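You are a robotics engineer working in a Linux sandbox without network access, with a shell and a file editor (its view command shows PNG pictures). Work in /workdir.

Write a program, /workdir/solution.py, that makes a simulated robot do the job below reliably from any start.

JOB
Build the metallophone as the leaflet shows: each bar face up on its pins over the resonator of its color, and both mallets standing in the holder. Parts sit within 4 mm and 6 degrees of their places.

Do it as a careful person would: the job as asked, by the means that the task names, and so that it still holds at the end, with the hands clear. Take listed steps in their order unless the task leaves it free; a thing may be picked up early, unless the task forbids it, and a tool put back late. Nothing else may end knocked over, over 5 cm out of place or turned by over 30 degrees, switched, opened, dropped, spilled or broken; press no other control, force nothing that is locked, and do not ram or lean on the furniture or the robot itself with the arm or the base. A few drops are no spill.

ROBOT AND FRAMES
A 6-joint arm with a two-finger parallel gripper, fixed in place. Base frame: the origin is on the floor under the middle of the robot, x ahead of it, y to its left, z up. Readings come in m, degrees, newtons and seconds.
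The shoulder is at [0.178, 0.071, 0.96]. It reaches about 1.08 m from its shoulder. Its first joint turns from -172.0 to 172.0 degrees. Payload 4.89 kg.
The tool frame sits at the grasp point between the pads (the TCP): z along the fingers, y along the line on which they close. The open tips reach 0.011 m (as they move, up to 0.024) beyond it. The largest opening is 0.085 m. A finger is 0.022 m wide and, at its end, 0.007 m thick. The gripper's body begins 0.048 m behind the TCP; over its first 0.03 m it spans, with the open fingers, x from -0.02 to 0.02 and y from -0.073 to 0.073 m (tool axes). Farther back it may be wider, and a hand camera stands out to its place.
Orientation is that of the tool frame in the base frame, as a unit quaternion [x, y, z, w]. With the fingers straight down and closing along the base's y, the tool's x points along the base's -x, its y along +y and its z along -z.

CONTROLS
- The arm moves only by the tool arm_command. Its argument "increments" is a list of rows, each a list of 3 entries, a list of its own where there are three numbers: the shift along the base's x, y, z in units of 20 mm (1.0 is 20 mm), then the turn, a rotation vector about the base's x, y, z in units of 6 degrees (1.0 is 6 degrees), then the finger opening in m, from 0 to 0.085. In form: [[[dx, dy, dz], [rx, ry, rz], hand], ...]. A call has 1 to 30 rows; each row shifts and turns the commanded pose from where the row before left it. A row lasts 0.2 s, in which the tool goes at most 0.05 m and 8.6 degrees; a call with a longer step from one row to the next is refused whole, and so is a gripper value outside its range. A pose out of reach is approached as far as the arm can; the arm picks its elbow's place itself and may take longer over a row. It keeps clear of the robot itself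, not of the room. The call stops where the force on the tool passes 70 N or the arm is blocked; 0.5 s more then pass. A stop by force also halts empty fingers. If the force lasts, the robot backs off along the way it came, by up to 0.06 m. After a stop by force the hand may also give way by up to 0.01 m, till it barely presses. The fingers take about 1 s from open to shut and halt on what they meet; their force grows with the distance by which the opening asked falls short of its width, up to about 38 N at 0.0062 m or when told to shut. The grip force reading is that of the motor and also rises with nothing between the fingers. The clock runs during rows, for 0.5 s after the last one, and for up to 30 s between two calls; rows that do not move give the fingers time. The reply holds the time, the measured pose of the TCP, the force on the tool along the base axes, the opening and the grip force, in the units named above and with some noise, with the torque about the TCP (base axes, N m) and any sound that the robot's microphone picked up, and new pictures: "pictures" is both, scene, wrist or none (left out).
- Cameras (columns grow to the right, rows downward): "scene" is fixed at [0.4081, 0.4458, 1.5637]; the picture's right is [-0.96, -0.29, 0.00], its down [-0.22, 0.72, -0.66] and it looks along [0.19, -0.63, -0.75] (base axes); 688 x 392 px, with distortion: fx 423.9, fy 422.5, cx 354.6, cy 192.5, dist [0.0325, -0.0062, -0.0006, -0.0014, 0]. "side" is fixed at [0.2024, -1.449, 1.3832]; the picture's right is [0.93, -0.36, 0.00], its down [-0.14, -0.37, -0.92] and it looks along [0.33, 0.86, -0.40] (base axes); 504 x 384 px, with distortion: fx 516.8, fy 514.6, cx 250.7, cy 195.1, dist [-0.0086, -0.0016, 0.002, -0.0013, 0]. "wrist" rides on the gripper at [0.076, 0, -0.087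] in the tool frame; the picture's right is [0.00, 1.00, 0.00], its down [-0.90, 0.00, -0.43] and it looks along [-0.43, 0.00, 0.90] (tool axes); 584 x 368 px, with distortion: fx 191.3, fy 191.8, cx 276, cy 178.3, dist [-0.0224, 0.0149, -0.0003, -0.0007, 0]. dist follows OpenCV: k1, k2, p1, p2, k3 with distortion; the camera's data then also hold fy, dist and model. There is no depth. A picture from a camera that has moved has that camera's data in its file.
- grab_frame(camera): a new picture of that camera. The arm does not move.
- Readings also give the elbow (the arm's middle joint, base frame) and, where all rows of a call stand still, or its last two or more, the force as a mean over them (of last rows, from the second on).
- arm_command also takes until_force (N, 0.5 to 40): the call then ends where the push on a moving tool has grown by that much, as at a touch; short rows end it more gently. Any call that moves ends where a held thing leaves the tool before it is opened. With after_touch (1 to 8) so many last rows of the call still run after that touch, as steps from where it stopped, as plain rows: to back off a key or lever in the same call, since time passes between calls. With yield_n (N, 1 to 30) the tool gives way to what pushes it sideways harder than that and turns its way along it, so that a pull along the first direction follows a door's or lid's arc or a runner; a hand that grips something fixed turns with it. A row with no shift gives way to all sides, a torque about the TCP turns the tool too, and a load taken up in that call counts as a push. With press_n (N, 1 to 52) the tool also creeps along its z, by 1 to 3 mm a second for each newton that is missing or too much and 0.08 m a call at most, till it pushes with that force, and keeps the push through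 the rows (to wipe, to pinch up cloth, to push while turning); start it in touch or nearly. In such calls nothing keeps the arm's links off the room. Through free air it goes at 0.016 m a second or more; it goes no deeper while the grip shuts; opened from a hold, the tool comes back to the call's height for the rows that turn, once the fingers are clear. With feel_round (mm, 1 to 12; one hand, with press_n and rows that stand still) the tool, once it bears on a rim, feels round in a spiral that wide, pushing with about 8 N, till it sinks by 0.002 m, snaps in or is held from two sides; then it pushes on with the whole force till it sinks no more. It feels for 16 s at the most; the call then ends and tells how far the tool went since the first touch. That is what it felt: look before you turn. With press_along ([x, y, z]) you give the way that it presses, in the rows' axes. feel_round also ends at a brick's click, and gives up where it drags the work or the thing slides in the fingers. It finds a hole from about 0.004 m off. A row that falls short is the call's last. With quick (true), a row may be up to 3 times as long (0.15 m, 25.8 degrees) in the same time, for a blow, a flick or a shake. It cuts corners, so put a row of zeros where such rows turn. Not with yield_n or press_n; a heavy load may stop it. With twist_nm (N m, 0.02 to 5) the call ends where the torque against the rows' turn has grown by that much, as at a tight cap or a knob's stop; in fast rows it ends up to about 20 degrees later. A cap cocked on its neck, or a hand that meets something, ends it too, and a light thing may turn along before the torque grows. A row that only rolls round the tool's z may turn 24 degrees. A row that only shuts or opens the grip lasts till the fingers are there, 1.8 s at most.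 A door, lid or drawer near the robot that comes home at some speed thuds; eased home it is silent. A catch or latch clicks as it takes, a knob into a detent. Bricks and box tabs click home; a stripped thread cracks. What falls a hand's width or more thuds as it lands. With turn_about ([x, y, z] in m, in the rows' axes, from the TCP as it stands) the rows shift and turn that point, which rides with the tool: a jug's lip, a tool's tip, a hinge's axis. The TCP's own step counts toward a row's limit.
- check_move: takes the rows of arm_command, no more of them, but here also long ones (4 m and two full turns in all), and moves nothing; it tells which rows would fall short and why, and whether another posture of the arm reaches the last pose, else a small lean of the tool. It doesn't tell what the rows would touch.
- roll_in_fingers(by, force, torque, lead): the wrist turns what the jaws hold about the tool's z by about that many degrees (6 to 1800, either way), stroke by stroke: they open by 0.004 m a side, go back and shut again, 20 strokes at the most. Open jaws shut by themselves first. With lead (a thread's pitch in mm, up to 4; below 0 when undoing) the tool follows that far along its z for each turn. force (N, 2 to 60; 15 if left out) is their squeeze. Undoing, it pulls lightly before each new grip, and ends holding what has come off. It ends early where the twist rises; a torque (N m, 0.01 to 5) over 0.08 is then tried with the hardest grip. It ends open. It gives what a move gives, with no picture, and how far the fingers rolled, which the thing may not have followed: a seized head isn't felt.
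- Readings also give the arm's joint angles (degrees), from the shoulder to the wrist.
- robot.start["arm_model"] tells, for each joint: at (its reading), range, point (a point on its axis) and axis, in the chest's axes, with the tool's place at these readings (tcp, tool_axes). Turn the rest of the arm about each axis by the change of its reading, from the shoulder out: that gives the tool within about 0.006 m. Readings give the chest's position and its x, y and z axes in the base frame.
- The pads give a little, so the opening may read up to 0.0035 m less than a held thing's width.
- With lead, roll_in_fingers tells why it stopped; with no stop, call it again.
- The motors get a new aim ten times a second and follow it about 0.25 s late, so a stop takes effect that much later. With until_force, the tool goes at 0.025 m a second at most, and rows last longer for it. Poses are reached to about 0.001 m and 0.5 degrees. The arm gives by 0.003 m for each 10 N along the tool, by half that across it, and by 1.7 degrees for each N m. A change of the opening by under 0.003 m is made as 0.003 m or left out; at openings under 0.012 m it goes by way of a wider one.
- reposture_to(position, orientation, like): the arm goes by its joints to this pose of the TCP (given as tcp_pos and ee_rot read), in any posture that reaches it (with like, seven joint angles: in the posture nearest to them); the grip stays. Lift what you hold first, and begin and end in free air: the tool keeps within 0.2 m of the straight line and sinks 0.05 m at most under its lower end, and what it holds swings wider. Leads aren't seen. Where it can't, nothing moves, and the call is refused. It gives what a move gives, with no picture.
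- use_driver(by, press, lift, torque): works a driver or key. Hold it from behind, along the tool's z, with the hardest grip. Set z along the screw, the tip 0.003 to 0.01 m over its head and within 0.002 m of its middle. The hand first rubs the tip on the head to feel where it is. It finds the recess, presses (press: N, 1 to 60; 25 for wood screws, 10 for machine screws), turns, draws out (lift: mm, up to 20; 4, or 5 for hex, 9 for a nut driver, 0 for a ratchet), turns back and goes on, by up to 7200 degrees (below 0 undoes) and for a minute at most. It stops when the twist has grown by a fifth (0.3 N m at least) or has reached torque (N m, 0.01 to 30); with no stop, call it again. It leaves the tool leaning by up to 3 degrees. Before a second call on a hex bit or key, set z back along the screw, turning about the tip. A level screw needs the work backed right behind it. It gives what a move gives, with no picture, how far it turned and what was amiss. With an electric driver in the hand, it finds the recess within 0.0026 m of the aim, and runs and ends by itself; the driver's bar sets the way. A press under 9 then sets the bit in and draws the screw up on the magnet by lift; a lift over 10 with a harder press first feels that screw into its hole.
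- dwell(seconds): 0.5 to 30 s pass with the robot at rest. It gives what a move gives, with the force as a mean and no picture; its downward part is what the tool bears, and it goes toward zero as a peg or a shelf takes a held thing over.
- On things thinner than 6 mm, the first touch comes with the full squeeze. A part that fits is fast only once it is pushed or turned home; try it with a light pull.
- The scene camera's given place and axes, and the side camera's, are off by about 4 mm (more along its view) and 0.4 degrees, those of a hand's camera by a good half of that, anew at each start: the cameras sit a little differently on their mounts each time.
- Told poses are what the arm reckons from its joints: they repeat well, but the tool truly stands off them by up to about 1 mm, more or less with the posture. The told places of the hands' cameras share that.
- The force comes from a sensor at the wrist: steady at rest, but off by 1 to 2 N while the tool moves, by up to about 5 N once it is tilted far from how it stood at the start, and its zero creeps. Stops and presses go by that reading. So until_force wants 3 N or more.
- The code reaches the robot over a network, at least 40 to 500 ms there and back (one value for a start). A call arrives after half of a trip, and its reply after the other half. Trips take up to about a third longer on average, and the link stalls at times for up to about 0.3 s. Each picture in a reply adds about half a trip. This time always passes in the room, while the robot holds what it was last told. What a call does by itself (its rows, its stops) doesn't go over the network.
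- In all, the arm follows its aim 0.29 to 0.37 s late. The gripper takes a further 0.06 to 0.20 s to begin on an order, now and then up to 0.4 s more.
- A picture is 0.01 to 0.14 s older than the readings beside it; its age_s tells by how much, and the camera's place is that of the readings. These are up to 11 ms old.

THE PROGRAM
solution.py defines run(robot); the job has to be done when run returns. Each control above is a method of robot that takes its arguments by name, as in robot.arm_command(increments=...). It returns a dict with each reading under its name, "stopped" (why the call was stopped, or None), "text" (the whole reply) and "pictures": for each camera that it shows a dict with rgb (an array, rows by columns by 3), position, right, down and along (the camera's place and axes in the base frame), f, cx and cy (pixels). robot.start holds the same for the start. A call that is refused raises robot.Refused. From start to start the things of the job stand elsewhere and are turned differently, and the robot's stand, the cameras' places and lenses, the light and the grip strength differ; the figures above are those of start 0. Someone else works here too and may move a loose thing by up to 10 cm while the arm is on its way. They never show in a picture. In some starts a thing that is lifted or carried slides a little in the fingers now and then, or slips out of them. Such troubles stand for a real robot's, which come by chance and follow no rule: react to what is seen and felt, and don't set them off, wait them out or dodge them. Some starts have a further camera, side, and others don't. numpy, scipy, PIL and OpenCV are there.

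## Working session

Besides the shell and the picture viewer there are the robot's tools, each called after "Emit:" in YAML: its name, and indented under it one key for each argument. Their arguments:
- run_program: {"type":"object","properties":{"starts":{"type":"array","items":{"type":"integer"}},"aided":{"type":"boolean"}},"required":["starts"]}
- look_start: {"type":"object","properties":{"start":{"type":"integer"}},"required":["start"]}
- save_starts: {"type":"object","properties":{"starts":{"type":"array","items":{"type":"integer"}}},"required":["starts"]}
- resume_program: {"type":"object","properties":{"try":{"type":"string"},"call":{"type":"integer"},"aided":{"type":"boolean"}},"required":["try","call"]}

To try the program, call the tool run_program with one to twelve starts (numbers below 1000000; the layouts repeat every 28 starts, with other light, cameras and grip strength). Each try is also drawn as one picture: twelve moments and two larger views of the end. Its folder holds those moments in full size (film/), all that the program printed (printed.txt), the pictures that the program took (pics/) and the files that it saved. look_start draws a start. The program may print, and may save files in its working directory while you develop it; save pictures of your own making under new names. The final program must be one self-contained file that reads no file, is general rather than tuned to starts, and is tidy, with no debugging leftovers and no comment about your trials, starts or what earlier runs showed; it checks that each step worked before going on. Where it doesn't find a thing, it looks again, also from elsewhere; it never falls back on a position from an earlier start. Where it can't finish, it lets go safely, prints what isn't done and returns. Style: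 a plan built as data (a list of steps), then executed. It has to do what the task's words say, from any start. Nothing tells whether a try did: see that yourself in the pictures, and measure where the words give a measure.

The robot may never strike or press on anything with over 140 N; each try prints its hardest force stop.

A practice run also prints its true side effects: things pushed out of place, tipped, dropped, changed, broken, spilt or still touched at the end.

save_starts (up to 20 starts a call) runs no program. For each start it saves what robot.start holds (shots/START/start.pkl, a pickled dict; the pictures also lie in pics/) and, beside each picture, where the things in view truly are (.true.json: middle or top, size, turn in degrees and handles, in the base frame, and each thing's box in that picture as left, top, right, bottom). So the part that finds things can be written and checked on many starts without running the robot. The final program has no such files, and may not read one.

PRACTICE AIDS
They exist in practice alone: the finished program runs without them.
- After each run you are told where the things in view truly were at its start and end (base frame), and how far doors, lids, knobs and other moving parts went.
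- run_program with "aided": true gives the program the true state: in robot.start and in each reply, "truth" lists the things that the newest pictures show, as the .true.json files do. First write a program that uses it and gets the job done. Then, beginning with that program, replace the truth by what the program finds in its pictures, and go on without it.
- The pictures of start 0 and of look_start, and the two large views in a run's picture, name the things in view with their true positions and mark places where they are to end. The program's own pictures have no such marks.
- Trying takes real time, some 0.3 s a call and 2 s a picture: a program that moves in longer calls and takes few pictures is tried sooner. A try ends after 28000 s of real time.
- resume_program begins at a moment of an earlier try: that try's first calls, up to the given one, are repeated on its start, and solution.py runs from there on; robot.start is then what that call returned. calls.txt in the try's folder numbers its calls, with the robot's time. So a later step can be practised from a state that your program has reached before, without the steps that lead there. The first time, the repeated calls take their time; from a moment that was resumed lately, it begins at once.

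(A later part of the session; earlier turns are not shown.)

```bash
cd /workdir && cat v/drop.py && cat build.sh && cat src/i_job.py
```

```text
# dev only: lets each part go once somewhere on its first carry, and skips parts that cannot be recovered
ATTEMPTS = 4
_DROP = dict(armed=False, done=set(), rng=None, share=SHARE)
_send0, _bring0 = Arm._send, Builder.bring
def _send(self, rows, **o):
    if _DROP['armed']:
        _DROP['armed'] = False
        k = int(_DROP['rng'].integers(len(rows) // 3, len(rows)))
        log('DROP at row', k, 'of', len(rows))
        rows = [r if i < k else [r[0], r[1], min(self.width + 0.01, OPEN)] for i, r in enumerate(rows[:k + 4])]
        rows += [[[0, 0, 0], [0, 0, 0], rows[-1][2]]] * 2
        _send0(self, rows); self.fingers(0); self.aim = self.pose
        raise Trouble('dropped on purpose')
    return _send0(self, rows, **o)
def _bring(self, goal, carry):
    if self.part.name not in _DROP['done']:
        _DROP['done'].add(self.part.name); _DROP['armed'] = _DROP['rng'].random() < _DROP['share'][type(self.part).__name__]
    return _bring0(self, goal, carry)
Arm._send, Builder.bring = _send, _bring
def run(robot):
    _DROP['rng'] = np.random.default_rng(int(np.sum(robot.start['pictures']['wrist']['rgb'][::9, ::9])))
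    parts = [*map(Tube, range(8)), Rail(1), Rail(-1), *map(Bar, range(8)), Mallet(1), Mallet(-1)]
    builder = Builder(robot, parts); bad = []
    if builder.carry_out(builder.survey): return print('survey failed')
    for part in list(parts):
        dbg('STEP', 'fit the', part.name)
        problem = builder.carry_out(partial(builder.install, part))
        if problem:
            bad.append(f'{part.name}: {problem}'); log('GIVEN UP', part.name)
            if isinstance(part, Rail) or len(bad) > 3: break
            parts.remove(part); builder.part = builder.source = None
    print(bad)
#!/bin/bash
# build.sh [final] : concatenates src/*.py into solution.py; dev builds keep '#dbg' lines and append debug.py (+ $TAIL)
cd /workdir
if [ "$1" = final ]; then cat src/*.py | grep -v '#dbg$' > solution.py
else cat src/*.py debug.py $TAIL > solution.py; fi
python -m py_compile solution.py && wc -l solution.py
# ---------------------------------------------------------------- the job

# Looks of the hand's camera: the point looked at (mm), the tool's yaw and tilt, and the distance (mm).
# Overviews are given in the base frame, the others from the instrument's frame or from a part.
OVERVIEWS = [((720, y, 750), 0, 0, 450) for y in (100, -150, -400)]
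SURVEY = [((-150, -350, 0), 0, 0, 250), ((10, -350, 0), 0, 20, 250), ((-170, -20, 0), 0, 25, 250),
          ((-150, 310, 0), 0, 0, 250), ((20, 310, 0), 0, 15, 250), ((0, 300, 0), 90, 20, 230),
          ((0, 60, 75), 90, 30, 200), ((110, -20, 0), 150, 0, 270), ((40, -340, 0), 150, 0, 250),
          ((-150, 0, 0), -90, 15, 230), ((0, -60, 75), -90, 25, 200)]
AROUND = [((0, 0, 0), -60, 10, 250), ((0, 0, 0), 0, 25, 250), ((0, 0, 0), 70, 10, 250), ((0, 0, 0), 140, 0, 250)]
INSPECTION = [((0, 80, 90), 0, 20, 200), ((0, -80, 90), 0, 20, 230), ((0, -200, 90), 60, 45, 260)]
ATTEMPTS = 9
HOVER = 6 * MM  # how far above its entry a part is measured against its place

# Rounds of feeling for a seat: the number of tries, and by how much (mm) the camera may misjudge the part's distance.
FEELING = [(8, 1.2), (16, 2.2), (24, 3.5)]

# How far a held part may be off, across the fingers, between them and upward as it was taken:
# if it came from a flat top, and if it leaned or has slid.
FIRM, LOOSE = spreads((0.6, 0.3, 0.08), (0.15, 0.1, 0.1)), spreads((1.5, 0.5, 1.0), (0.5, 2, 0.3))


class Builder:
    """The steps of the job.

    part is the one in work, and source is where it was last taken from. While it is held, hold is the grip on it,
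    in_hand its pose in the tool's frame and doubt how far that may be off, along the axes of doubt_axes.
    """

    def __init__(self, robot, parts):
        self.arm, self.bench = Arm(robot), Bench(parts)
        self.room_views = [View(picture) for name, picture in robot.start['pictures'].items() if name != 'wrist']
        self.part = self.source = self.hold = self.in_hand = self.doubt = self.doubt_axes = None

    def travel(self, target):
        held = None if self.hold is None else self.part
        if held:
            held.pose = self.arm.aim @ self.in_hand
        self.arm.go(*route(self.bench, self.arm.aim, target, self.arm.width, held))

    def looks(self, origin, places):
        views, self.arm.opening = [], OPEN
        for point, yaw, tilt, distance in places:
            tool = viewpoint(self.bench, origin + np.multiply(point, MM), yaw, tilt, distance * MM)
            if tool is not None:
                self.travel(tool)
                views.append(self.arm.look())
        return views

    # ---- finding

    def survey(self):
        """Find the frame, what stands around it and the parts, and learn how the hand's camera sits."""
        bench, views = self.bench, []
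        for point, yaw, tilt, distance in OVERVIEWS:
            self.arm.go(viewpoint(bench, np.multiply(point, MM), yaw + bench.random.uniform(-10, 10), tilt, distance * MM))
            views.append(self.arm.look())
        if not bench.find_fixtures(views + self.room_views):
            raise Trouble('the frame, its mat and the leaflet were not all found')
        views += self.looks(bench.frame.pose[:3, 3], SURVEY)
        if not bench.refine_fixtures(views):
            raise Trouble('the frame is not where it was first seen')
        bench.find_missing(views, LIKELY)
        bench.calibrate(views)
        if bench.missing:
            self.scan([])

    def scan(self, views):
        """Look all over the table, from new places each time, for the parts that are missing or have been moved."""
        bench = self.bench
        views += self.looks(bench.frame.pose[:3, 3] + bench.random.uniform(-0.03, 0.03, 3) * (X + Y), SURVEY)
        bench.follow_frame(views)
        bench.forget_moved(views, bench.frame.middle, np.inf)
        bench.find_missing(views, SURE)
        for part in bench.missing:
            if part.pose is None and part.lead is not None:
                place = apply(part.lead, [part.shape.bounds[0]])[0]
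                bench.find_missing(views + self.looks(place, AROUND), LIKELY, bench.region(place, (0.15, 0.15)))

    def relocate(self):
        """Find the part in work: first around the last stretch of the hand's way, then all over the table."""
        bench, place = self.bench, np.r_[self.arm.pose[:2, 3], self.bench.level]
        if self.source is not None:
            place[:2] += np.clip(self.source[:2] - place[:2], -0.08, 0.08)
        views = self.looks(place, AROUND)
        bench.follow_frame(views)
        bench.sits(self.part, views)
        bench.forget_moved(views, place, 0.25)
        bench.find_missing(views, SURE, bench.region(place, (0.22, 0.22)))
        if bench.missing:
            self.scan(views)
        if self.part.pose is None:
            raise Trouble('it was not found')

    # ---- handling

    def make_room(self):
        """Drag the part clear of its neighbours with the shut fingers; gives whether there is a way to."""
        arm, part = self.arm, self.part
        press, drag = choose_drag(self.bench, part) or (None, None)
        if press is not None:
            dbg('drag', part.name, (drag * 1e3).round(1))  #dbg
            arm.opening, tool = 0, part.pose @ press
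            self.travel(backed(tool, STAND_OFF))
            if not self.bench.measure(part, arm.look()):
                raise Trouble('it is not where it was')
            tool = part.pose @ press
            if not arm.feel((backed(tool, 6 * MM), 5 * MM), (backed(tool, -6 * MM), 1.5 * MM)):
                raise Trouble('the fingers did not meet it')
            arm.feel((backed(arm.aim, -2 * MM), 1 * MM), (shifted(backed(arm.aim, -2 * MM), drag), 3 * MM), force=25)
            arm.go(backed(arm.aim, STAND_OFF))
            part.pose = shifted(part.pose, drag)
        return press is not None

    def take(self, wary):
        """Look at the part from close by, grip it and check the grip; gives the planned carry."""
        arm, bench, part = self.arm, self.bench, self.part
        for _ in range(3):
            carry, spare = choose_take(bench, part)
            hemmed = part.misses or carry.grip is None or carry.grip.cost >= AWKWARD
            if hemmed and part.drag and abs(part.pose[2, 2]) > cos(35) and self.make_room():
                carry, spare = choose_take(bench, part)
            if carry.grip is None:
                raise Trouble('no grip on it is in reach and clear of the other things')
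            dbg('carry', part.name, round(carry.cost, 2), carry.take, carry.leave, carry.rest is not None, carry.drop, mmdeg(carry.grip.tools[0]))  #dbg
            planned = part.pose @ carry.grip.tools[carry.take]
            arm.opening = min(carry.grip.width + 2 * spare, OPEN)
            self.travel(backed(planned, STAND_OFF))
            view = arm.look()
            if not bench.measure(part, view):
                raise Trouble('it is not where it was')
            if wary and bench.forget_moved([view], part.middle, 0.13):
                raise Trouble('something near it has been moved')
            tool = part.pose @ carry.grip.tools[carry.take]
            if np.all(np.abs(step_of(inverse(planned) @ tool)) < spreads(3, 3)):
                break
        arm.feel((backed(tool, 0.04), 5 * MM), (backed(tool, 6 * MM), 5 * MM), (tool, 2 * MM))
        if np.linalg.norm(arm.pose[:3, 3] - tool[:3, 3]) > 3 * MM:
            part.misses.append(tool)
            raise Trouble('the fingers met something on their way to it')
        arm.fingers(0)
        off = step_of(inverse(arm.pose) @ tool) * [1, 0, 1, 0, 1, 0]
        self.hold, self.in_hand = carry.grip, nudge(off) @ inverse(carry.grip.tools[carry.take])
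        self.doubt, self.source = FIRM if lies_flat(part) else LOOSE, part.middle
        self.doubt_axes = pose(rotation=axes_from(arm.pose[2, :3], np.cross(Y, arm.pose[2, :3])))
        if not self.holds():
            part.misses.append(tool)
            raise Trouble('the fingers did not get hold of it')
        part.placed = False
        return carry

    def holds(self):
        return self.hold is not None and max(self.hold.width - 4.5 * MM, 0.8 * MM) < self.arm.width < self.hold.width + 3.5 * MM

    def check_grip(self):
        if not self.holds():
            raise Trouble('it has slipped from the fingers')

    def watch(self):
        """Measure where the frame stands and how the part sits in the fingers; gives whether it has slid."""
        arm, bench, part, before = self.arm, self.bench, self.part, self.in_hand
        view = arm.look()
        self.check_grip()
        starts, trials = [(view.tool @ before, self.doubt)], []
        if not isinstance(part, Mallet):  # its plain handle lies in line with the camera, so only touch tells of a slide
            guesses = view.tool @ nudge(bench.random.normal(0, spreads((6, 0.3, 6), (0.5, 8, 0.5)), (3000, 6))) @ before
            guesses = guesses[np.argsort(-rate(part.shape, guesses, [view], [], 1.5 * MM))[:60]]
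            starts += [(guess, LOOSE) for guess in [view.tool @ before, *best_apart(part.shape, guesses, 2 * MM, 4)]]
        for part.pose, doubt in starts:
            fit({part: doubt}, [view], bench.things(), (4, 2.5, 2), pivots={part: inverse(before) @ self.doubt_axes})
            trials.append((support(part, [view], bench.things()) * (1 if trials else 1.12), part.pose, doubt))
        score, part.pose, self.doubt = max(trials, key=lambda trial: trial[0])
        if not bench.register(view):
            raise Trouble('the frame is not where it was')
        self.in_hand = inverse(view.tool) @ part.pose
        slide = step_of(self.in_hand @ inverse(before))
        dbg('watch', np.round([t[0] for t in trials], 2), mmdeg(nudge(slide)), 'keys', ((apply(part.pose, part.keys) - apply(bench.seat_of(part), part.keys)) * 1e3).round(1).tolist())  #dbg
        if score < UNLIKELY:
            raise Trouble('it cannot be made out in the fingers')
        return np.any(np.abs(slide) > spreads(3, 3))

    def bring(self, goal, carry):
        """Carry the held part to a goal pose, in the way round that the carry has chosen."""
        self.in_hand = self.in_hand @ carry.grip.tools[carry.take] @ inverse(carry.grip.tools[carry.leave])
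        self.travel(goal @ inverse(self.in_hand))
        self.check_grip()

    def replan(self, stops=0):
        """The best carry for the part as it now sits in the fingers."""
        turns = self.hold.tools @ inverse(self.hold.tools[0])
        hold = Grip(turns @ inverse(self.in_hand), self.hold.width, 0, max(stops, self.hold.stops))
        self.part.pose = self.arm.pose @ self.in_hand
        return choose_carry(self.bench, self.part, [(hold, np.r_[0, np.full(len(turns) - 1, np.inf)])])

    def gap(self):
        """How far the held part's keys are from their places."""
        keys = self.part.keys
        return np.mean(apply(self.arm.pose @ self.in_hand, keys) - apply(self.bench.seat_of(self.part), keys), 0)

    def feel_in(self, drop, tries, spread):
        """Feel the held part down to drop above its seat; gives whether it went in.

        errors are guesses at how far it is from where it seems to be. Each time that it catches, those that
        do not explain this lose belief, and the next try goes where most belief is left.
        """
        arm, part, random = self.arm, self.part, self.bench.random
        sight = unit(apply(self.in_hand, part.keys).mean(0) - HAND_CAMERA[:3, 3])
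        ways = np.r_[np.diag((spread / 2, 0.4 + spread / 12, spread / 2)), [spread * sight]] @ arm.pose[:3, :3].T
        errors = random.standard_t(3, (30000, 4)) @ ways * MM
        errors = errors[np.linalg.norm(errors, axis=1) < 10 * MM]
        home, belief = pose(arm.pose[:3, 3] - self.gap(), arm.aim[:3, :3]), np.ones(len(errors))
        place, start, (force, stride) = np.zeros(3), part.entry + HOVER, part.touch
        for _ in range(tries):
            line, engaged = shifted(home, place), max(min(start - 10 * MM, part.entry - HOVER), drop)
            arm.feel((shifted(arm.aim, (start - self.gap()[2]) * Z), 3 * MM), (shifted(line, start * Z), 1.5 * MM),
                     (shifted(line, engaged * Z), stride), (shifted(line, drop * Z), 2.7 * stride), force=force)
            self.check_grip()
            gap = self.gap()
            dbg('insert', round((gap[2] - part.entry) * 1e3, 1), 'aim', (place[:2] * 1e3).round(1), 'at', (gap[:2] * 1e3).round(1), 'sight', unit(ways[3]).round(1), round(gap[2] * 1e3, 1), round(drop * 1e3, 1))  #dbg
            if gap[2] < max(drop + 3 * MM, part.longest_drop):
                return True
            belief *= part.catches(gap + errors + random.normal(0, 0.2 * MM, errors.shape))
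            places = -random.choice(errors, 400, p=belief / belief.sum()) * (X + Y)
            place = places[np.exp(-np.sum((places[:, None] - places) ** 2, 2) / (0.9 * MM) ** 2).sum(1).argmax()]
            start = gap[2] + 2 * MM if np.linalg.norm((place - gap)[:2]) < 1.5 * MM else max(gap[2], part.entry) + 3 * MM
        arm.go(shifted(arm.aim, (part.entry + 12 * MM - self.gap()[2]) * Z))
        return False

    def insert(self, drop):
        """Lower the held part into its seat; gives False if it has slid in the fingers instead."""
        for tries, spread in FEELING:
            self.arm.feel((shifted(self.bench.seat_of(self.part), (self.part.entry + HOVER) * Z) @ inverse(self.in_hand), 5 * MM))
            if self.watch():
                return False
            if self.feel_in(drop, tries, spread):
                return True
        raise Trouble('it does not go into its place')

    def release(self):
        self.arm.fingers(self.arm.opening or self.arm.width + 8 * MM)
        self.hold = None
        self.arm.go(backed(self.arm.aim, STAND_OFF))

    def set_down(self, carry):
        """Lay the held part on the mat; if it is left to tip over, it has to be found anew."""
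        arm = self.arm
        self.bring(shifted(carry.rest, 0.09 * Z), carry)
        rest = carry.rest @ inverse(self.in_hand)
        arm.feel((shifted(rest, (carry.drop + 5 * MM) * Z), 5 * MM), (shifted(rest, carry.drop * Z), 1.5 * MM), force=4)
        self.check_grip()
        self.part.pose, self.source = shifted(arm.pose @ self.in_hand, -carry.drop * Z), None
        if levelled(self.part) is None:
            self.source, self.part.pose = self.part.middle, None
        self.release()

    def deliver(self, carry):
        """Put the held part into its seat and look whether it sits there, or put it down where it can be taken better."""
        bench, part = self.bench, self.part
        for _ in range(5):
            if carry.grip is None:
                break
            if carry.rest is not None:
                return self.set_down(carry)
            self.bring(shifted(bench.seat_of(part), (part.entry + 0.025) * Z), carry)
            if not self.watch() and self.insert(carry.drop):
                part.placed = True
                self.release()
                view, part.pose = self.arm.look(), bench.seat_of(part)
                if not (bench.register(view) and bench.sits(part, [view])):
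                    raise Trouble('it does not sit in its place')
                return None
            carry = self.replan()
        raise Trouble('it keeps sliding in the fingers')

    def let_go(self):
        """After trouble: put down what is held, draw the open hand back, and forget where the part in work is."""
        arm, part = self.arm, self.part
        carry = self.replan(stops=1) if self.holds() else None
        if carry and carry.grip:
            self.set_down(carry)
        elif part:
            if carry or self.hold and arm.width > 3 * MM:  # lower it until it meets something
                arm.feel((shifted(arm.aim, (self.bench.level - arm.aim[2, 3]) * Z), 4 * MM))
            self.release()
        if part:
            part.pose, part.seated = None, False

    # ---- steps

    def install(self, part):
        """Bring one part to its place, by way of the mat where it has to be taken anew."""
        self.part = part
        for _ in range(6):
            wary = part.pose is not None
            if not wary:
                self.relocate()
            if not part.seated:
                self.deliver(self.take(wary))
            if part.seated:
                self.part = self.source = None
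                return
        raise Trouble('it cannot be laid so that a grip suits its place')

    def inspect(self):
        """Look over the bars and the mallets, and put back what has left its place."""
        bench, parts = self.bench, [part for part in self.bench.parts if isinstance(part, (Bar, Mallet))]
        for _ in range(2):
            for part in parts:
                if not part.seated:
                    self.install(part)
            views = self.looks(bench.frame.pose[:3, 3], INSPECTION)
            bench.register(views[0])
            if all([bench.sits(part, views) for part in parts]):
                return
        raise Trouble('not all parts are seen in their places')

    def carry_out(self, step):
        """Run a step, letting go and trying again where it goes wrong; gives the last trouble if it never works."""
        problem = None
        for attempt in range(ATTEMPTS + 1):
            try:
                if problem:
                    self.let_go()
                if attempt < ATTEMPTS:
                    return step()
            except (Trouble, self.arm.robot.Refused) as trouble:
                dbg('TROUBLE', trouble)  #dbg
                problem = trouble
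        return problem


def run(robot):
    parts = [*map(Tube, range(8)), Rail(1), Rail(-1), *map(Bar, range(8)), Mallet(1), Mallet(-1)]
    builder = Builder(robot, parts)
    plan = [('find the parts', builder.survey)]
    plan += [(f'fit the {part.name}', partial(builder.install, part)) for part in parts]
    plan += [('inspect the instrument', builder.inspect)]
    for number, (name, step) in enumerate(plan):
        dbg('STEP', name)  #dbg
        problem = builder.carry_out(step)
        if problem:
            print(f'Could not {name}: {problem}. Not done: {", ".join(name for name, _ in plan[number:])}.')
            return
    print('The metallophone is built.')
```

```bash
cd /workdir && cat src/a_head.py src/b_shapes.py src/b_things.py src/c_0hand.py
```

```text
"""Build the metallophone: resonators, pin rails, tone bars and mallets, in the leaflet's order.

Every part has a small 3D model. Parts are found by searching the pictures for their outlines and
colours, and measured by fitting the model's edges to the hand camera's pictures. Grasps are chosen
with a model of the arm and the hand, so that they reach and stay clear at both ends of a carry.
Lengths are in metres and angles in degrees unless a name says otherwise.
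"""
from collections import namedtuple
from functools import cached_property, partial
from itertools import permutations, product

import cv2
import numpy as np
from numpy.linalg import inv as inverse
from scipy.spatial.transform import Rotation

MM = 0.001
X, Y, Z = np.eye(3)


# ---------------------------------------------------------------- poses

def unit(v):
    return v / np.maximum(np.linalg.norm(v, axis=-1, keepdims=True), 1e-12)


def turn(axis, degrees):
    return Rotation.from_rotvec(np.radians(degrees)[..., None] * axis).as_matrix()


def rotvec(rotation):
    return Rotation.from_matrix(rotation).as_rotvec(degrees=True)


def pose(position=(0, 0, 0), rotation=np.eye(3)):
    """A 4 x 4 pose, or a stack of them."""
    position, rotation = np.asarray(position, float), np.asarray(rotation, float)
    out = np.zeros(np.broadcast_shapes(position.shape[:-1], rotation.shape[:-2]) + (4, 4))
    out[..., :3, :3], out[..., :3, 3], out[..., 3, 3] = rotation, position, 1
    return out


def apply(T, points):
    return np.asarray(points, float) @ np.swapaxes(T[..., :3, :3], -1, -2) + T[..., None, :3, 3]


def shifted(T, by):
    return pose(T[..., :3, 3] + by, T[..., :3, :3])


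def nudge(step):
    """The pose of a small step: a shift in metres, then a rotation vector in radians."""
    return pose(step[..., :3], Rotation.from_rotvec(step[..., 3:]).as_matrix())


def step_of(T):
    return np.r_[T[:3, 3], Rotation.from_matrix(T[:3, :3]).as_rotvec()]


def axes_from(z, x):
    """The rotation with this z axis and with its x axis as near to x as can be."""
    z = unit(np.asarray(z, float))
    y = unit(np.cross(z, x))
    return np.stack(np.broadcast_arrays(np.cross(y, z), y, z), -1)


def sin(degrees):
    return np.sin(np.radians(degrees))


def cos(degrees):
    return np.cos(np.radians(degrees))


def angle(a, b):
    return np.degrees(np.arccos(np.clip(np.sum(unit(a) * unit(b), -1), -1, 1)))


# ---------------------------------------------------------------- models of the things

Outline = namedtuple('Outline', 'places tangents outs tones weights')


class Shape:
    """Solids (boxes, and rods along z), with the edges and colours that a picture shows of them.

    It is built in millimetres. An edge has a tone: -1 where the feature is darker than what
    surrounds it, +1 where it is lighter, 0 for either.
    """

    def __init__(self):
        self.boxes, self.rods, self.colours = np.zeros((0, 6)), np.zeros((0, 5)), {}
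        self.edges, self.flanks = np.zeros((0, 14)), np.zeros((0, 9))

    def _edge(self, places, tangents, outs, faces, tone, weight):
        columns = np.broadcast_arrays(places * MM, tangents, outs, faces)
        self.edges = np.r_[self.edges, np.hstack(columns + (np.tile([tone, weight], (len(places), 1)),))]

    def _flank(self, middle, axis, radius, tone):
        self.flanks = np.r_[self.flanks, [[*np.multiply(middle, MM), *axis, side * radius * MM, tone, 1] for side in (-1, 1)]]

    def line(self, a, b, faces=(Z, Z), weight=1.0):
        a, b = np.array(a, float), np.array(b, float)
        count = max(2, round(np.linalg.norm(b - a) / 4))
        self._edge(a + np.outer((np.arange(count) + 0.5) / count, b - a), unit(b - a), *faces, 0, weight)

    def circle(self, centre, radius, face=Z, tone=0):
        count = 12 if radius < 7 else 28
        outs = turn(Z, 360 * (np.arange(count) + 0.5) / count) @ X
        self._edge(centre + radius * outs, np.cross(Z, outs), outs, face, tone, 1)

    def box(self, xs, ys, zs, weight=1.0):
        low, high = np.array([sorted(xs), sorted(ys), sorted(zs)], float).T
        self.boxes = np.r_[self.boxes, [np.r_[low + high, high - low] * MM / 2]]
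        for corner, axis in product(product((0, 1), repeat=3), range(3)):
            if weight and not corner[axis] and high[axis] - low[axis] > 4:
                a, faces = np.where(corner, high, low), np.delete(np.diag(2.0 * np.array(corner) - 1), axis, 0)
                self.line(a, np.where(np.arange(3) == axis, high, a), faces, weight)

    def rod(self, x, y, zs, radius, tone=0):
        self.rods = np.r_[self.rods, [np.array([x, y, np.mean(zs), radius, np.ptp(zs) / 2]) * MM]]
        count = max(3, round(np.ptp(zs) / 3))
        for z in min(zs) + np.ptp(zs) * (np.arange(count) + 0.5) / count:
            self._flank((x, y, z), Z, radius, tone)

    def ball(self, z, radius):
        self.rods = np.r_[self.rods, [np.array([0, 0, z, 0.9 * radius, 0.8 * radius]) * MM]]
        for axis in product((-1, 0, 1), (-1, 0, 1), (0.2, 1.2)):
            self._flank((0, 0, z), unit(np.array(axis)), radius, -1)

    def paint(self, colour, xs, ys, zs, face=0 * Z):
        """Note spots of this colour; with a face, they show only from that side."""
        self.colours[colour] = np.array(list(product(xs, ys, zs))) * MM, face

    def outline(self, eye, stride=1):
        """The edge points for an eye at this place, or for each of several; those turned away weigh nothing."""
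        eye, edges, flanks = eye[..., None, :], self.edges[::stride], self.flanks[::stride]
        sight = eye - edges[:, :3]
        facing = np.maximum(np.sum(sight * edges[:, 6:9], -1), np.sum(sight * edges[:, 9:12], -1)) > 0
        fixed = [np.broadcast_to(edges[:, k:k + 3], sight.shape) for k in (0, 3, 6)]
        axes, radii = flanks[:, 3:6], flanks[:, 6:7]
        across = np.cross(axes, eye - flanks[:, :3])
        share = np.minimum(np.abs(radii) / np.maximum(np.linalg.norm(across, axis=-1, keepdims=True), 1e-9), 0.999)
        outs = share * np.cross(unit(across), axes) + np.sign(radii) * np.sqrt(1 - share ** 2) * unit(across)
        rounded = [flanks[:, :3] + np.abs(radii) * outs, np.broadcast_to(axes, outs.shape), outs]
        return Outline(*(np.concatenate(pair, -2) for pair in zip(fixed, rounded)), np.r_[edges[:, 12], flanks[:, 7]],
                       np.concatenate([facing * edges[:, 13], np.ones(outs.shape[:-1])], -1))

    def hides(self, eye, points, skin):
        """Which points lie behind the solids, taken as thinner by skin, for an eye at this place."""
        rays = points - eye
        rays[np.abs(rays) < 1e-9] = 1e-9
        hidden = np.zeros(len(points), bool)
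        for box in self.boxes:
            a, b = (box[:3] - box[3:] + skin - eye) / rays, (box[:3] + box[3:] - skin - eye) / rays
            enter, leave = np.minimum(a, b).max(1), np.maximum(a, b).min(1)
            hidden |= (enter < leave) & (enter < 1) & (leave > 0)
        flat = np.sum(rays[:, :2] ** 2, 1)
        for x, y, z, radius, half in self.rods:
            offset = eye[:2] - (x, y)
            middle = -(rays[:, :2] @ offset) / flat
            square = middle ** 2 - (offset @ offset - (radius - skin) ** 2) / flat
            span = np.sqrt(np.maximum(square, 0))
            a, b = (z - half + skin - eye[2]) / rays[:, 2], (z + half - skin - eye[2]) / rays[:, 2]
            enter, leave = np.maximum(middle - span, np.minimum(a, b)), np.minimum(middle + span, np.maximum(a, b))
            hidden |= (square > 0) & (enter < leave) & (enter < 1) & (leave > 0)
        return hidden

    def distance(self, points):
        """How far the points are from the solids; below zero inside them."""
        overs = [np.abs(points - box[:3]) - box[3:] for box in self.boxes]
        for x, y, z, radius, half in self.rods:
            overs.append(np.stack([np.hypot(points[..., 0] - x, points[..., 1] - y) - radius,
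                                   np.abs(points[..., 2] - z) - half], -1))
        return np.min([np.linalg.norm(np.maximum(over, 0), axis=-1) + np.minimum(over.max(-1), 0)
                       for over in overs], 0)

    @cached_property
    def bounds(self):
        """The middle and the half sizes of the box around all solids."""
        middles = np.r_[self.boxes[:, :3], self.rods[:, :3]]
        halves = np.r_[self.boxes[:, 3:], self.rods[:, [3, 3, 4]]]
        low, high = (middles - halves).min(0), (middles + halves).max(0)
        return (low + high) / 2, (high - low) / 2

    @cached_property
    def skin(self):
        """Points spread over the solids' surfaces."""
        rings = turn(Z, np.arange(0, 360, 45)) @ X
        found = [self.edges[::3, :3]]
        for x, y, z, radius, half in self.rods:
            found += [(x, y, z + level) + radius * rings for level in np.linspace(-half, half, 2 + int(half / 0.008))]
        return np.concatenate(found)

    @cached_property
    def core(self):
        """Points spread through the solids."""
        middle, half = self.bounds
        points = middle + half * np.random.default_rng(0).uniform(-1, 1, (4000, 3))
        return points[self.distance(points) < -0.5 * MM][:60]

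    def surface(self, random, count):
        """Random points on and in the solids."""
        points = self.bounds[0] + self.bounds[1] * random.uniform(-1, 1, (count, 3))
        return points[self.distance(points) < 0][:int(count * min(1, self.bounds[1].max() / 0.2) ** 3)]


class Body:
    """A shape at a pose, which is None until it has been found."""

    stances = [np.eye(3)]  # the ways it lies on a flat top, with its length along x
    repeats = np.zeros((0, 3))  # shifts that leave it looking much the same
    rolls = False  # whether it is round about its z axis

    def __init__(self, name, shape, at=None):
        self.name, self.shape, self.pose = name, shape, at

    @property
    def middle(self):
        return apply(self.pose, [self.shape.bounds[0]])[0]

    @property
    def room_axes(self):
        """The room's axes at the body's middle, as a pose in its own frame."""
        return pose(self.shape.bounds[0], self.pose[:3, :3].T)

    def distance(self, points, limit=0.03):
        """How far the points are from this body, up to the limit."""
        local, (middle, half) = apply(inverse(self.pose), points), self.shape.bounds
        near = np.all(np.abs(local - middle) < half + np.asarray(limit)[..., None], -1)
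        found = np.full(near.shape, np.inf)
        if near.any():
            found[near] = self.shape.distance(local[near])
        return np.minimum(found, limit)

    def hides(self, eye, points, skin):
        back = inverse(self.pose)
        local, eye = apply(back, points), apply(back, [eye])[0]
        middle, half = self.shape.bounds
        near = np.linalg.norm(np.cross(unit(local - eye), middle - eye), axis=1) < np.linalg.norm(half)
        hidden = np.zeros(len(points), bool)
        if near.any():
            hidden[near] = self.shape.hides(eye, local[near], skin)
        return hidden


# The kit, in millimetres. The frame's origin is on the mat under the middle of its row of holes,
# and its y axis points to its wide end.
NOTES = [('red', 'low C', 0), ('orange', 'D', 2), ('yellow', 'E', 4), ('green', 'F', 5),
         ('blue', 'G', 7), ('purple', 'A', 9), ('pink', 'B', 11), ('white', 'high C', 12)]
HOLE_ROW = 140 - 40.0 * np.arange(8)
FRAME_TOP, HOLDER_TOP, HOLDER_FLOOR, MAT_THICKNESS = 76, 54, 8, 9
PEG_Y, PEG_HEIGHT, RAIL_SLANT = 171, 12, 0.0588
COLLAR, FOOT, RAIL_TOP, FELT_TOP, PIN_TOP, BAR_THICKNESS = 12, 3.5, 14, 17, 33, 8
MALLET_X, MALLET_Y = 24, -200


def rail_x(y):
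    """How far the rails run from the frame's middle line."""
    return 46.25 + RAIL_SLANT * y


class Frame(Body):
    stances, repeats = [turn(Z, 90)], np.outer((-0.04, 0.04), Y)

    def __init__(self):
        shape = Shape()
        shape.box((-26, 26), (-161, 161), (FRAME_TOP - 10, FRAME_TOP), 0.5)
        shape.box((-76, 76), (161, 181), (0, FRAME_TOP), 0.5)
        shape.box((-55.5, 55.5), (-161, -181), (0, FRAME_TOP), 0.5)
        shape.box((-42, 42), (-181, -218), (0, HOLDER_TOP), 0.5)
        for side in (-1, 1):
            shape.box((side * 34, side * 44), (-161, 161), (6, 16), 0)
            shape.circle((side * MALLET_X, MALLET_Y, HOLDER_TOP), 4.4, tone=-1)
            for y in (PEG_Y, -PEG_Y):
                shape.rod(side * rail_x(y), y, (FRAME_TOP, FRAME_TOP + PEG_HEIGHT - 1), 3, 1)
        for y in HOLE_ROW:
            shape.circle((0, y, FRAME_TOP), 13.6)
        shape.paint('walnut', (-20, 20), np.linspace(-200, 170, 12), [FRAME_TOP - 7])
        super().__init__('frame', shape)


class Mat(Body):
    def __init__(self):
        shape = Shape()
        shape.box((-439.5, 439.5), (-168, 168), (-MAT_THICKNESS, 0))
        shape.paint('grey', np.linspace(-425, 425, 7), (-155, 155), [0])
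        super().__init__('mat', shape)


class Leaflet(Body):
    stances = [turn(X, 60)]

    def __init__(self):
        shape = Shape()
        shape.box((-210, 210), (0, 297), (-3, 0))
        shape.box((-209, 209), (1, 296), (-60, -1), 0)
        shape.paint('white', np.linspace(-203, 203, 5), (6, 100, 200, 291), [0])
        super().__init__('leaflet', shape)


# ---------------------------------------------------------------- model of the robot

OPEN = 0.085
HAND_CAMERA = pose((0.0756, 0, -0.0866), axes_from((-0.431, 0, 0.9024), Y))
SHOULDER = np.array([0.06, 0, 0.96])
SIDE_STEP, WRIST_LINK, TOOL_LINK, LONGEST_SPAN = 0.134, 0.1, 0.242, 0.797

Posture = namedtuple('Posture', 'wrist across out forearm span roll lean')


def fingertip(opening):
    """How far the fingertips reach beyond the TCP at this opening."""
    return np.sqrt(0.0575 ** 2 - (opening / 2 - 0.0057) ** 2) - 0.033


def hand_links(opening):
    """One finger's links as (y, z) of both ends, half their thickness, and half their width along x."""
    pad, tip = opening / 2, fingertip(opening)
    knuckle, heel = (pad + 0.0075, tip - 0.0445), (pad + 0.0255, tip - 0.051)
    crank = (0.055 + 0.007 * opening / OPEN, -0.0635 - 0.0235 * opening / OPEN)
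    return [((pad + 0.0037, tip - 0.0037), (pad + 0.0037, tip - 0.036), 0.0037, 0.011),
            ((pad + 0.008, tip - 0.041), heel, 0.007, 0.0135),
            (knuckle, (0.0132, -0.0775), 0.007, 0.0195),
            (heel, crank, 0.007, 0.0135),
            (crank, (0.0306, -0.0835), 0.007, 0.0135)]


def hand_blocks(opening):
    """Corners of the blocks that make up the hand, in the tool's frame."""
    blocks = [np.array(list(product((-0.02, 0.02), (-0.03, 0.03), (-0.053, -0.08)))),
              np.array(list(product((-0.032, 0.032), (-0.042, 0.042), (-0.074, -0.09))))]
    for (a, b, thick, wide), side in product(hand_links(opening), (-1, 1)):
        along = unit(np.subtract(b, a)) * thick
        across = np.array([along[1], -along[0]])
        ends = [end + sign * across for end in (a - along, b + along) for sign in (-1, 1)]
        blocks.append(np.array([(x, side * y, z) for y, z in ends for x in (-wide, wide)]))
    return blocks


def hand_balls(opening):
    """The hand as balls (x, y, z, radius) in the tool's frame, the bulky parts with room to spare."""
    balls = [(0, 0, -0.1, 0.046), (0, 0, -0.135, 0.052), (0, 0, -0.18, 0.055), (0, 0, -TOOL_LINK, 0.065),
             (0.081, 0, -0.098, 0.027), (0.055, 0, -0.125, 0.025), (-0.05, 0, -0.125, 0.027)]
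    links = hand_links(opening)
    for side in (-1, 1):
        balls += [(x, side * (opening / 2 + y), fingertip(opening), 0) for x in (-0.011, 0, 0.011) for y in (0, 0.007)]
        for index, (a, b, thick, wide) in enumerate(links):
            spare = 2 * MM if index else 0
            balls += [(x, side * y, z, thick + spare) for y, z in np.linspace(a, b, (5, 2, 3, 3, 2)[index])
                      for x in np.linspace(thick - wide, wide - thick, 2 if index else 3)]
    return np.array(balls)


def posture(tools):
    """Where the arm's wrist stands for these tool poses, how far the arm is stretched and its last joints turned."""
    x, z = tools[..., :3, 0], tools[..., :3, 2]
    wrist = tools[..., :3, 3] - TOOL_LINK * z
    ahead, left, _ = np.moveaxis(wrist - SHOULDER, -1, 0)
    heading = np.arctan2(left, ahead) - np.arcsin(SIDE_STEP / np.maximum(np.hypot(ahead, left), SIDE_STEP))
    across = np.stack([-np.sin(heading), np.cos(heading), 0 * heading], -1)
    out = unit(np.cross(z, across))
    forearm = wrist - WRIST_LINK * out - SIDE_STEP * across
    roll = np.degrees(np.arctan2(np.sum(np.cross(x, out) * z, -1), -np.sum(x * out, -1)))
    return Posture(wrist, across, out, forearm, np.linalg.norm(forearm - SHOULDER, axis=-1), roll, np.abs(angle(z, across) - 90))


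def strain(tools):
    """How awkward these tool poses are for the arm; infinite where it cannot take them."""
    arm, tilt = posture(tools), angle(tools[..., :3, 2], -Z)
    able = (arm.span < LONGEST_SPAN) & (arm.span > 0.2) & (np.abs(arm.roll) < 168) & (arm.lean < 62) & (tilt < 93)
    return np.where(able, (np.maximum(arm.span - 0.755, 0) / 0.035) ** 2 + 0.5 * (arm.roll / 170) ** 4 + (tilt / 45) ** 2, np.inf)


def robot_balls(tools, opening):
    """The middles and radii of balls that cover the hand and the wrist."""
    hand, arm = hand_balls(opening), posture(tools)
    joints = [arm.wrist - WRIST_LINK * arm.out, arm.forearm + SIDE_STEP / 2 * arm.across, arm.forearm]
    return np.concatenate([apply(tools, hand[:, :3]), np.stack(joints, -2)], -2), np.r_[hand[:, 3], 0.065, 0.065, 0.07]


def sweep(start, end, stride, degrees=7.5):
    """Tool poses on the straight way from start to end, with the last joint turning evenly inside its range."""
    rolls = posture(np.array([start, end])).roll
    count = int(max(np.linalg.norm(end[:3, 3] - start[:3, 3]) / stride, 1e-3) + 0.999)
    while True:
        share = np.linspace(0, 1, count + 1)[:, None]
        places, z = (start[:3, k] + share * (end[:3, k] - start[:3, k]) for k in (3, 2))
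        out = posture(pose(places, axes_from(z, X + Y))).out
        way = pose(places, axes_from(z, -out) @ turn(Z, np.interp(share[:, 0], (0, 1), rolls)))
        widest = np.linalg.norm(rotvec(way[1:, :3, :3] @ np.swapaxes(way[:-1, :3, :3], 1, 2)), axis=1).max()
        if widest <= degrees:
            return way[1:]
        count = int(count * widest / degrees) + 1
```

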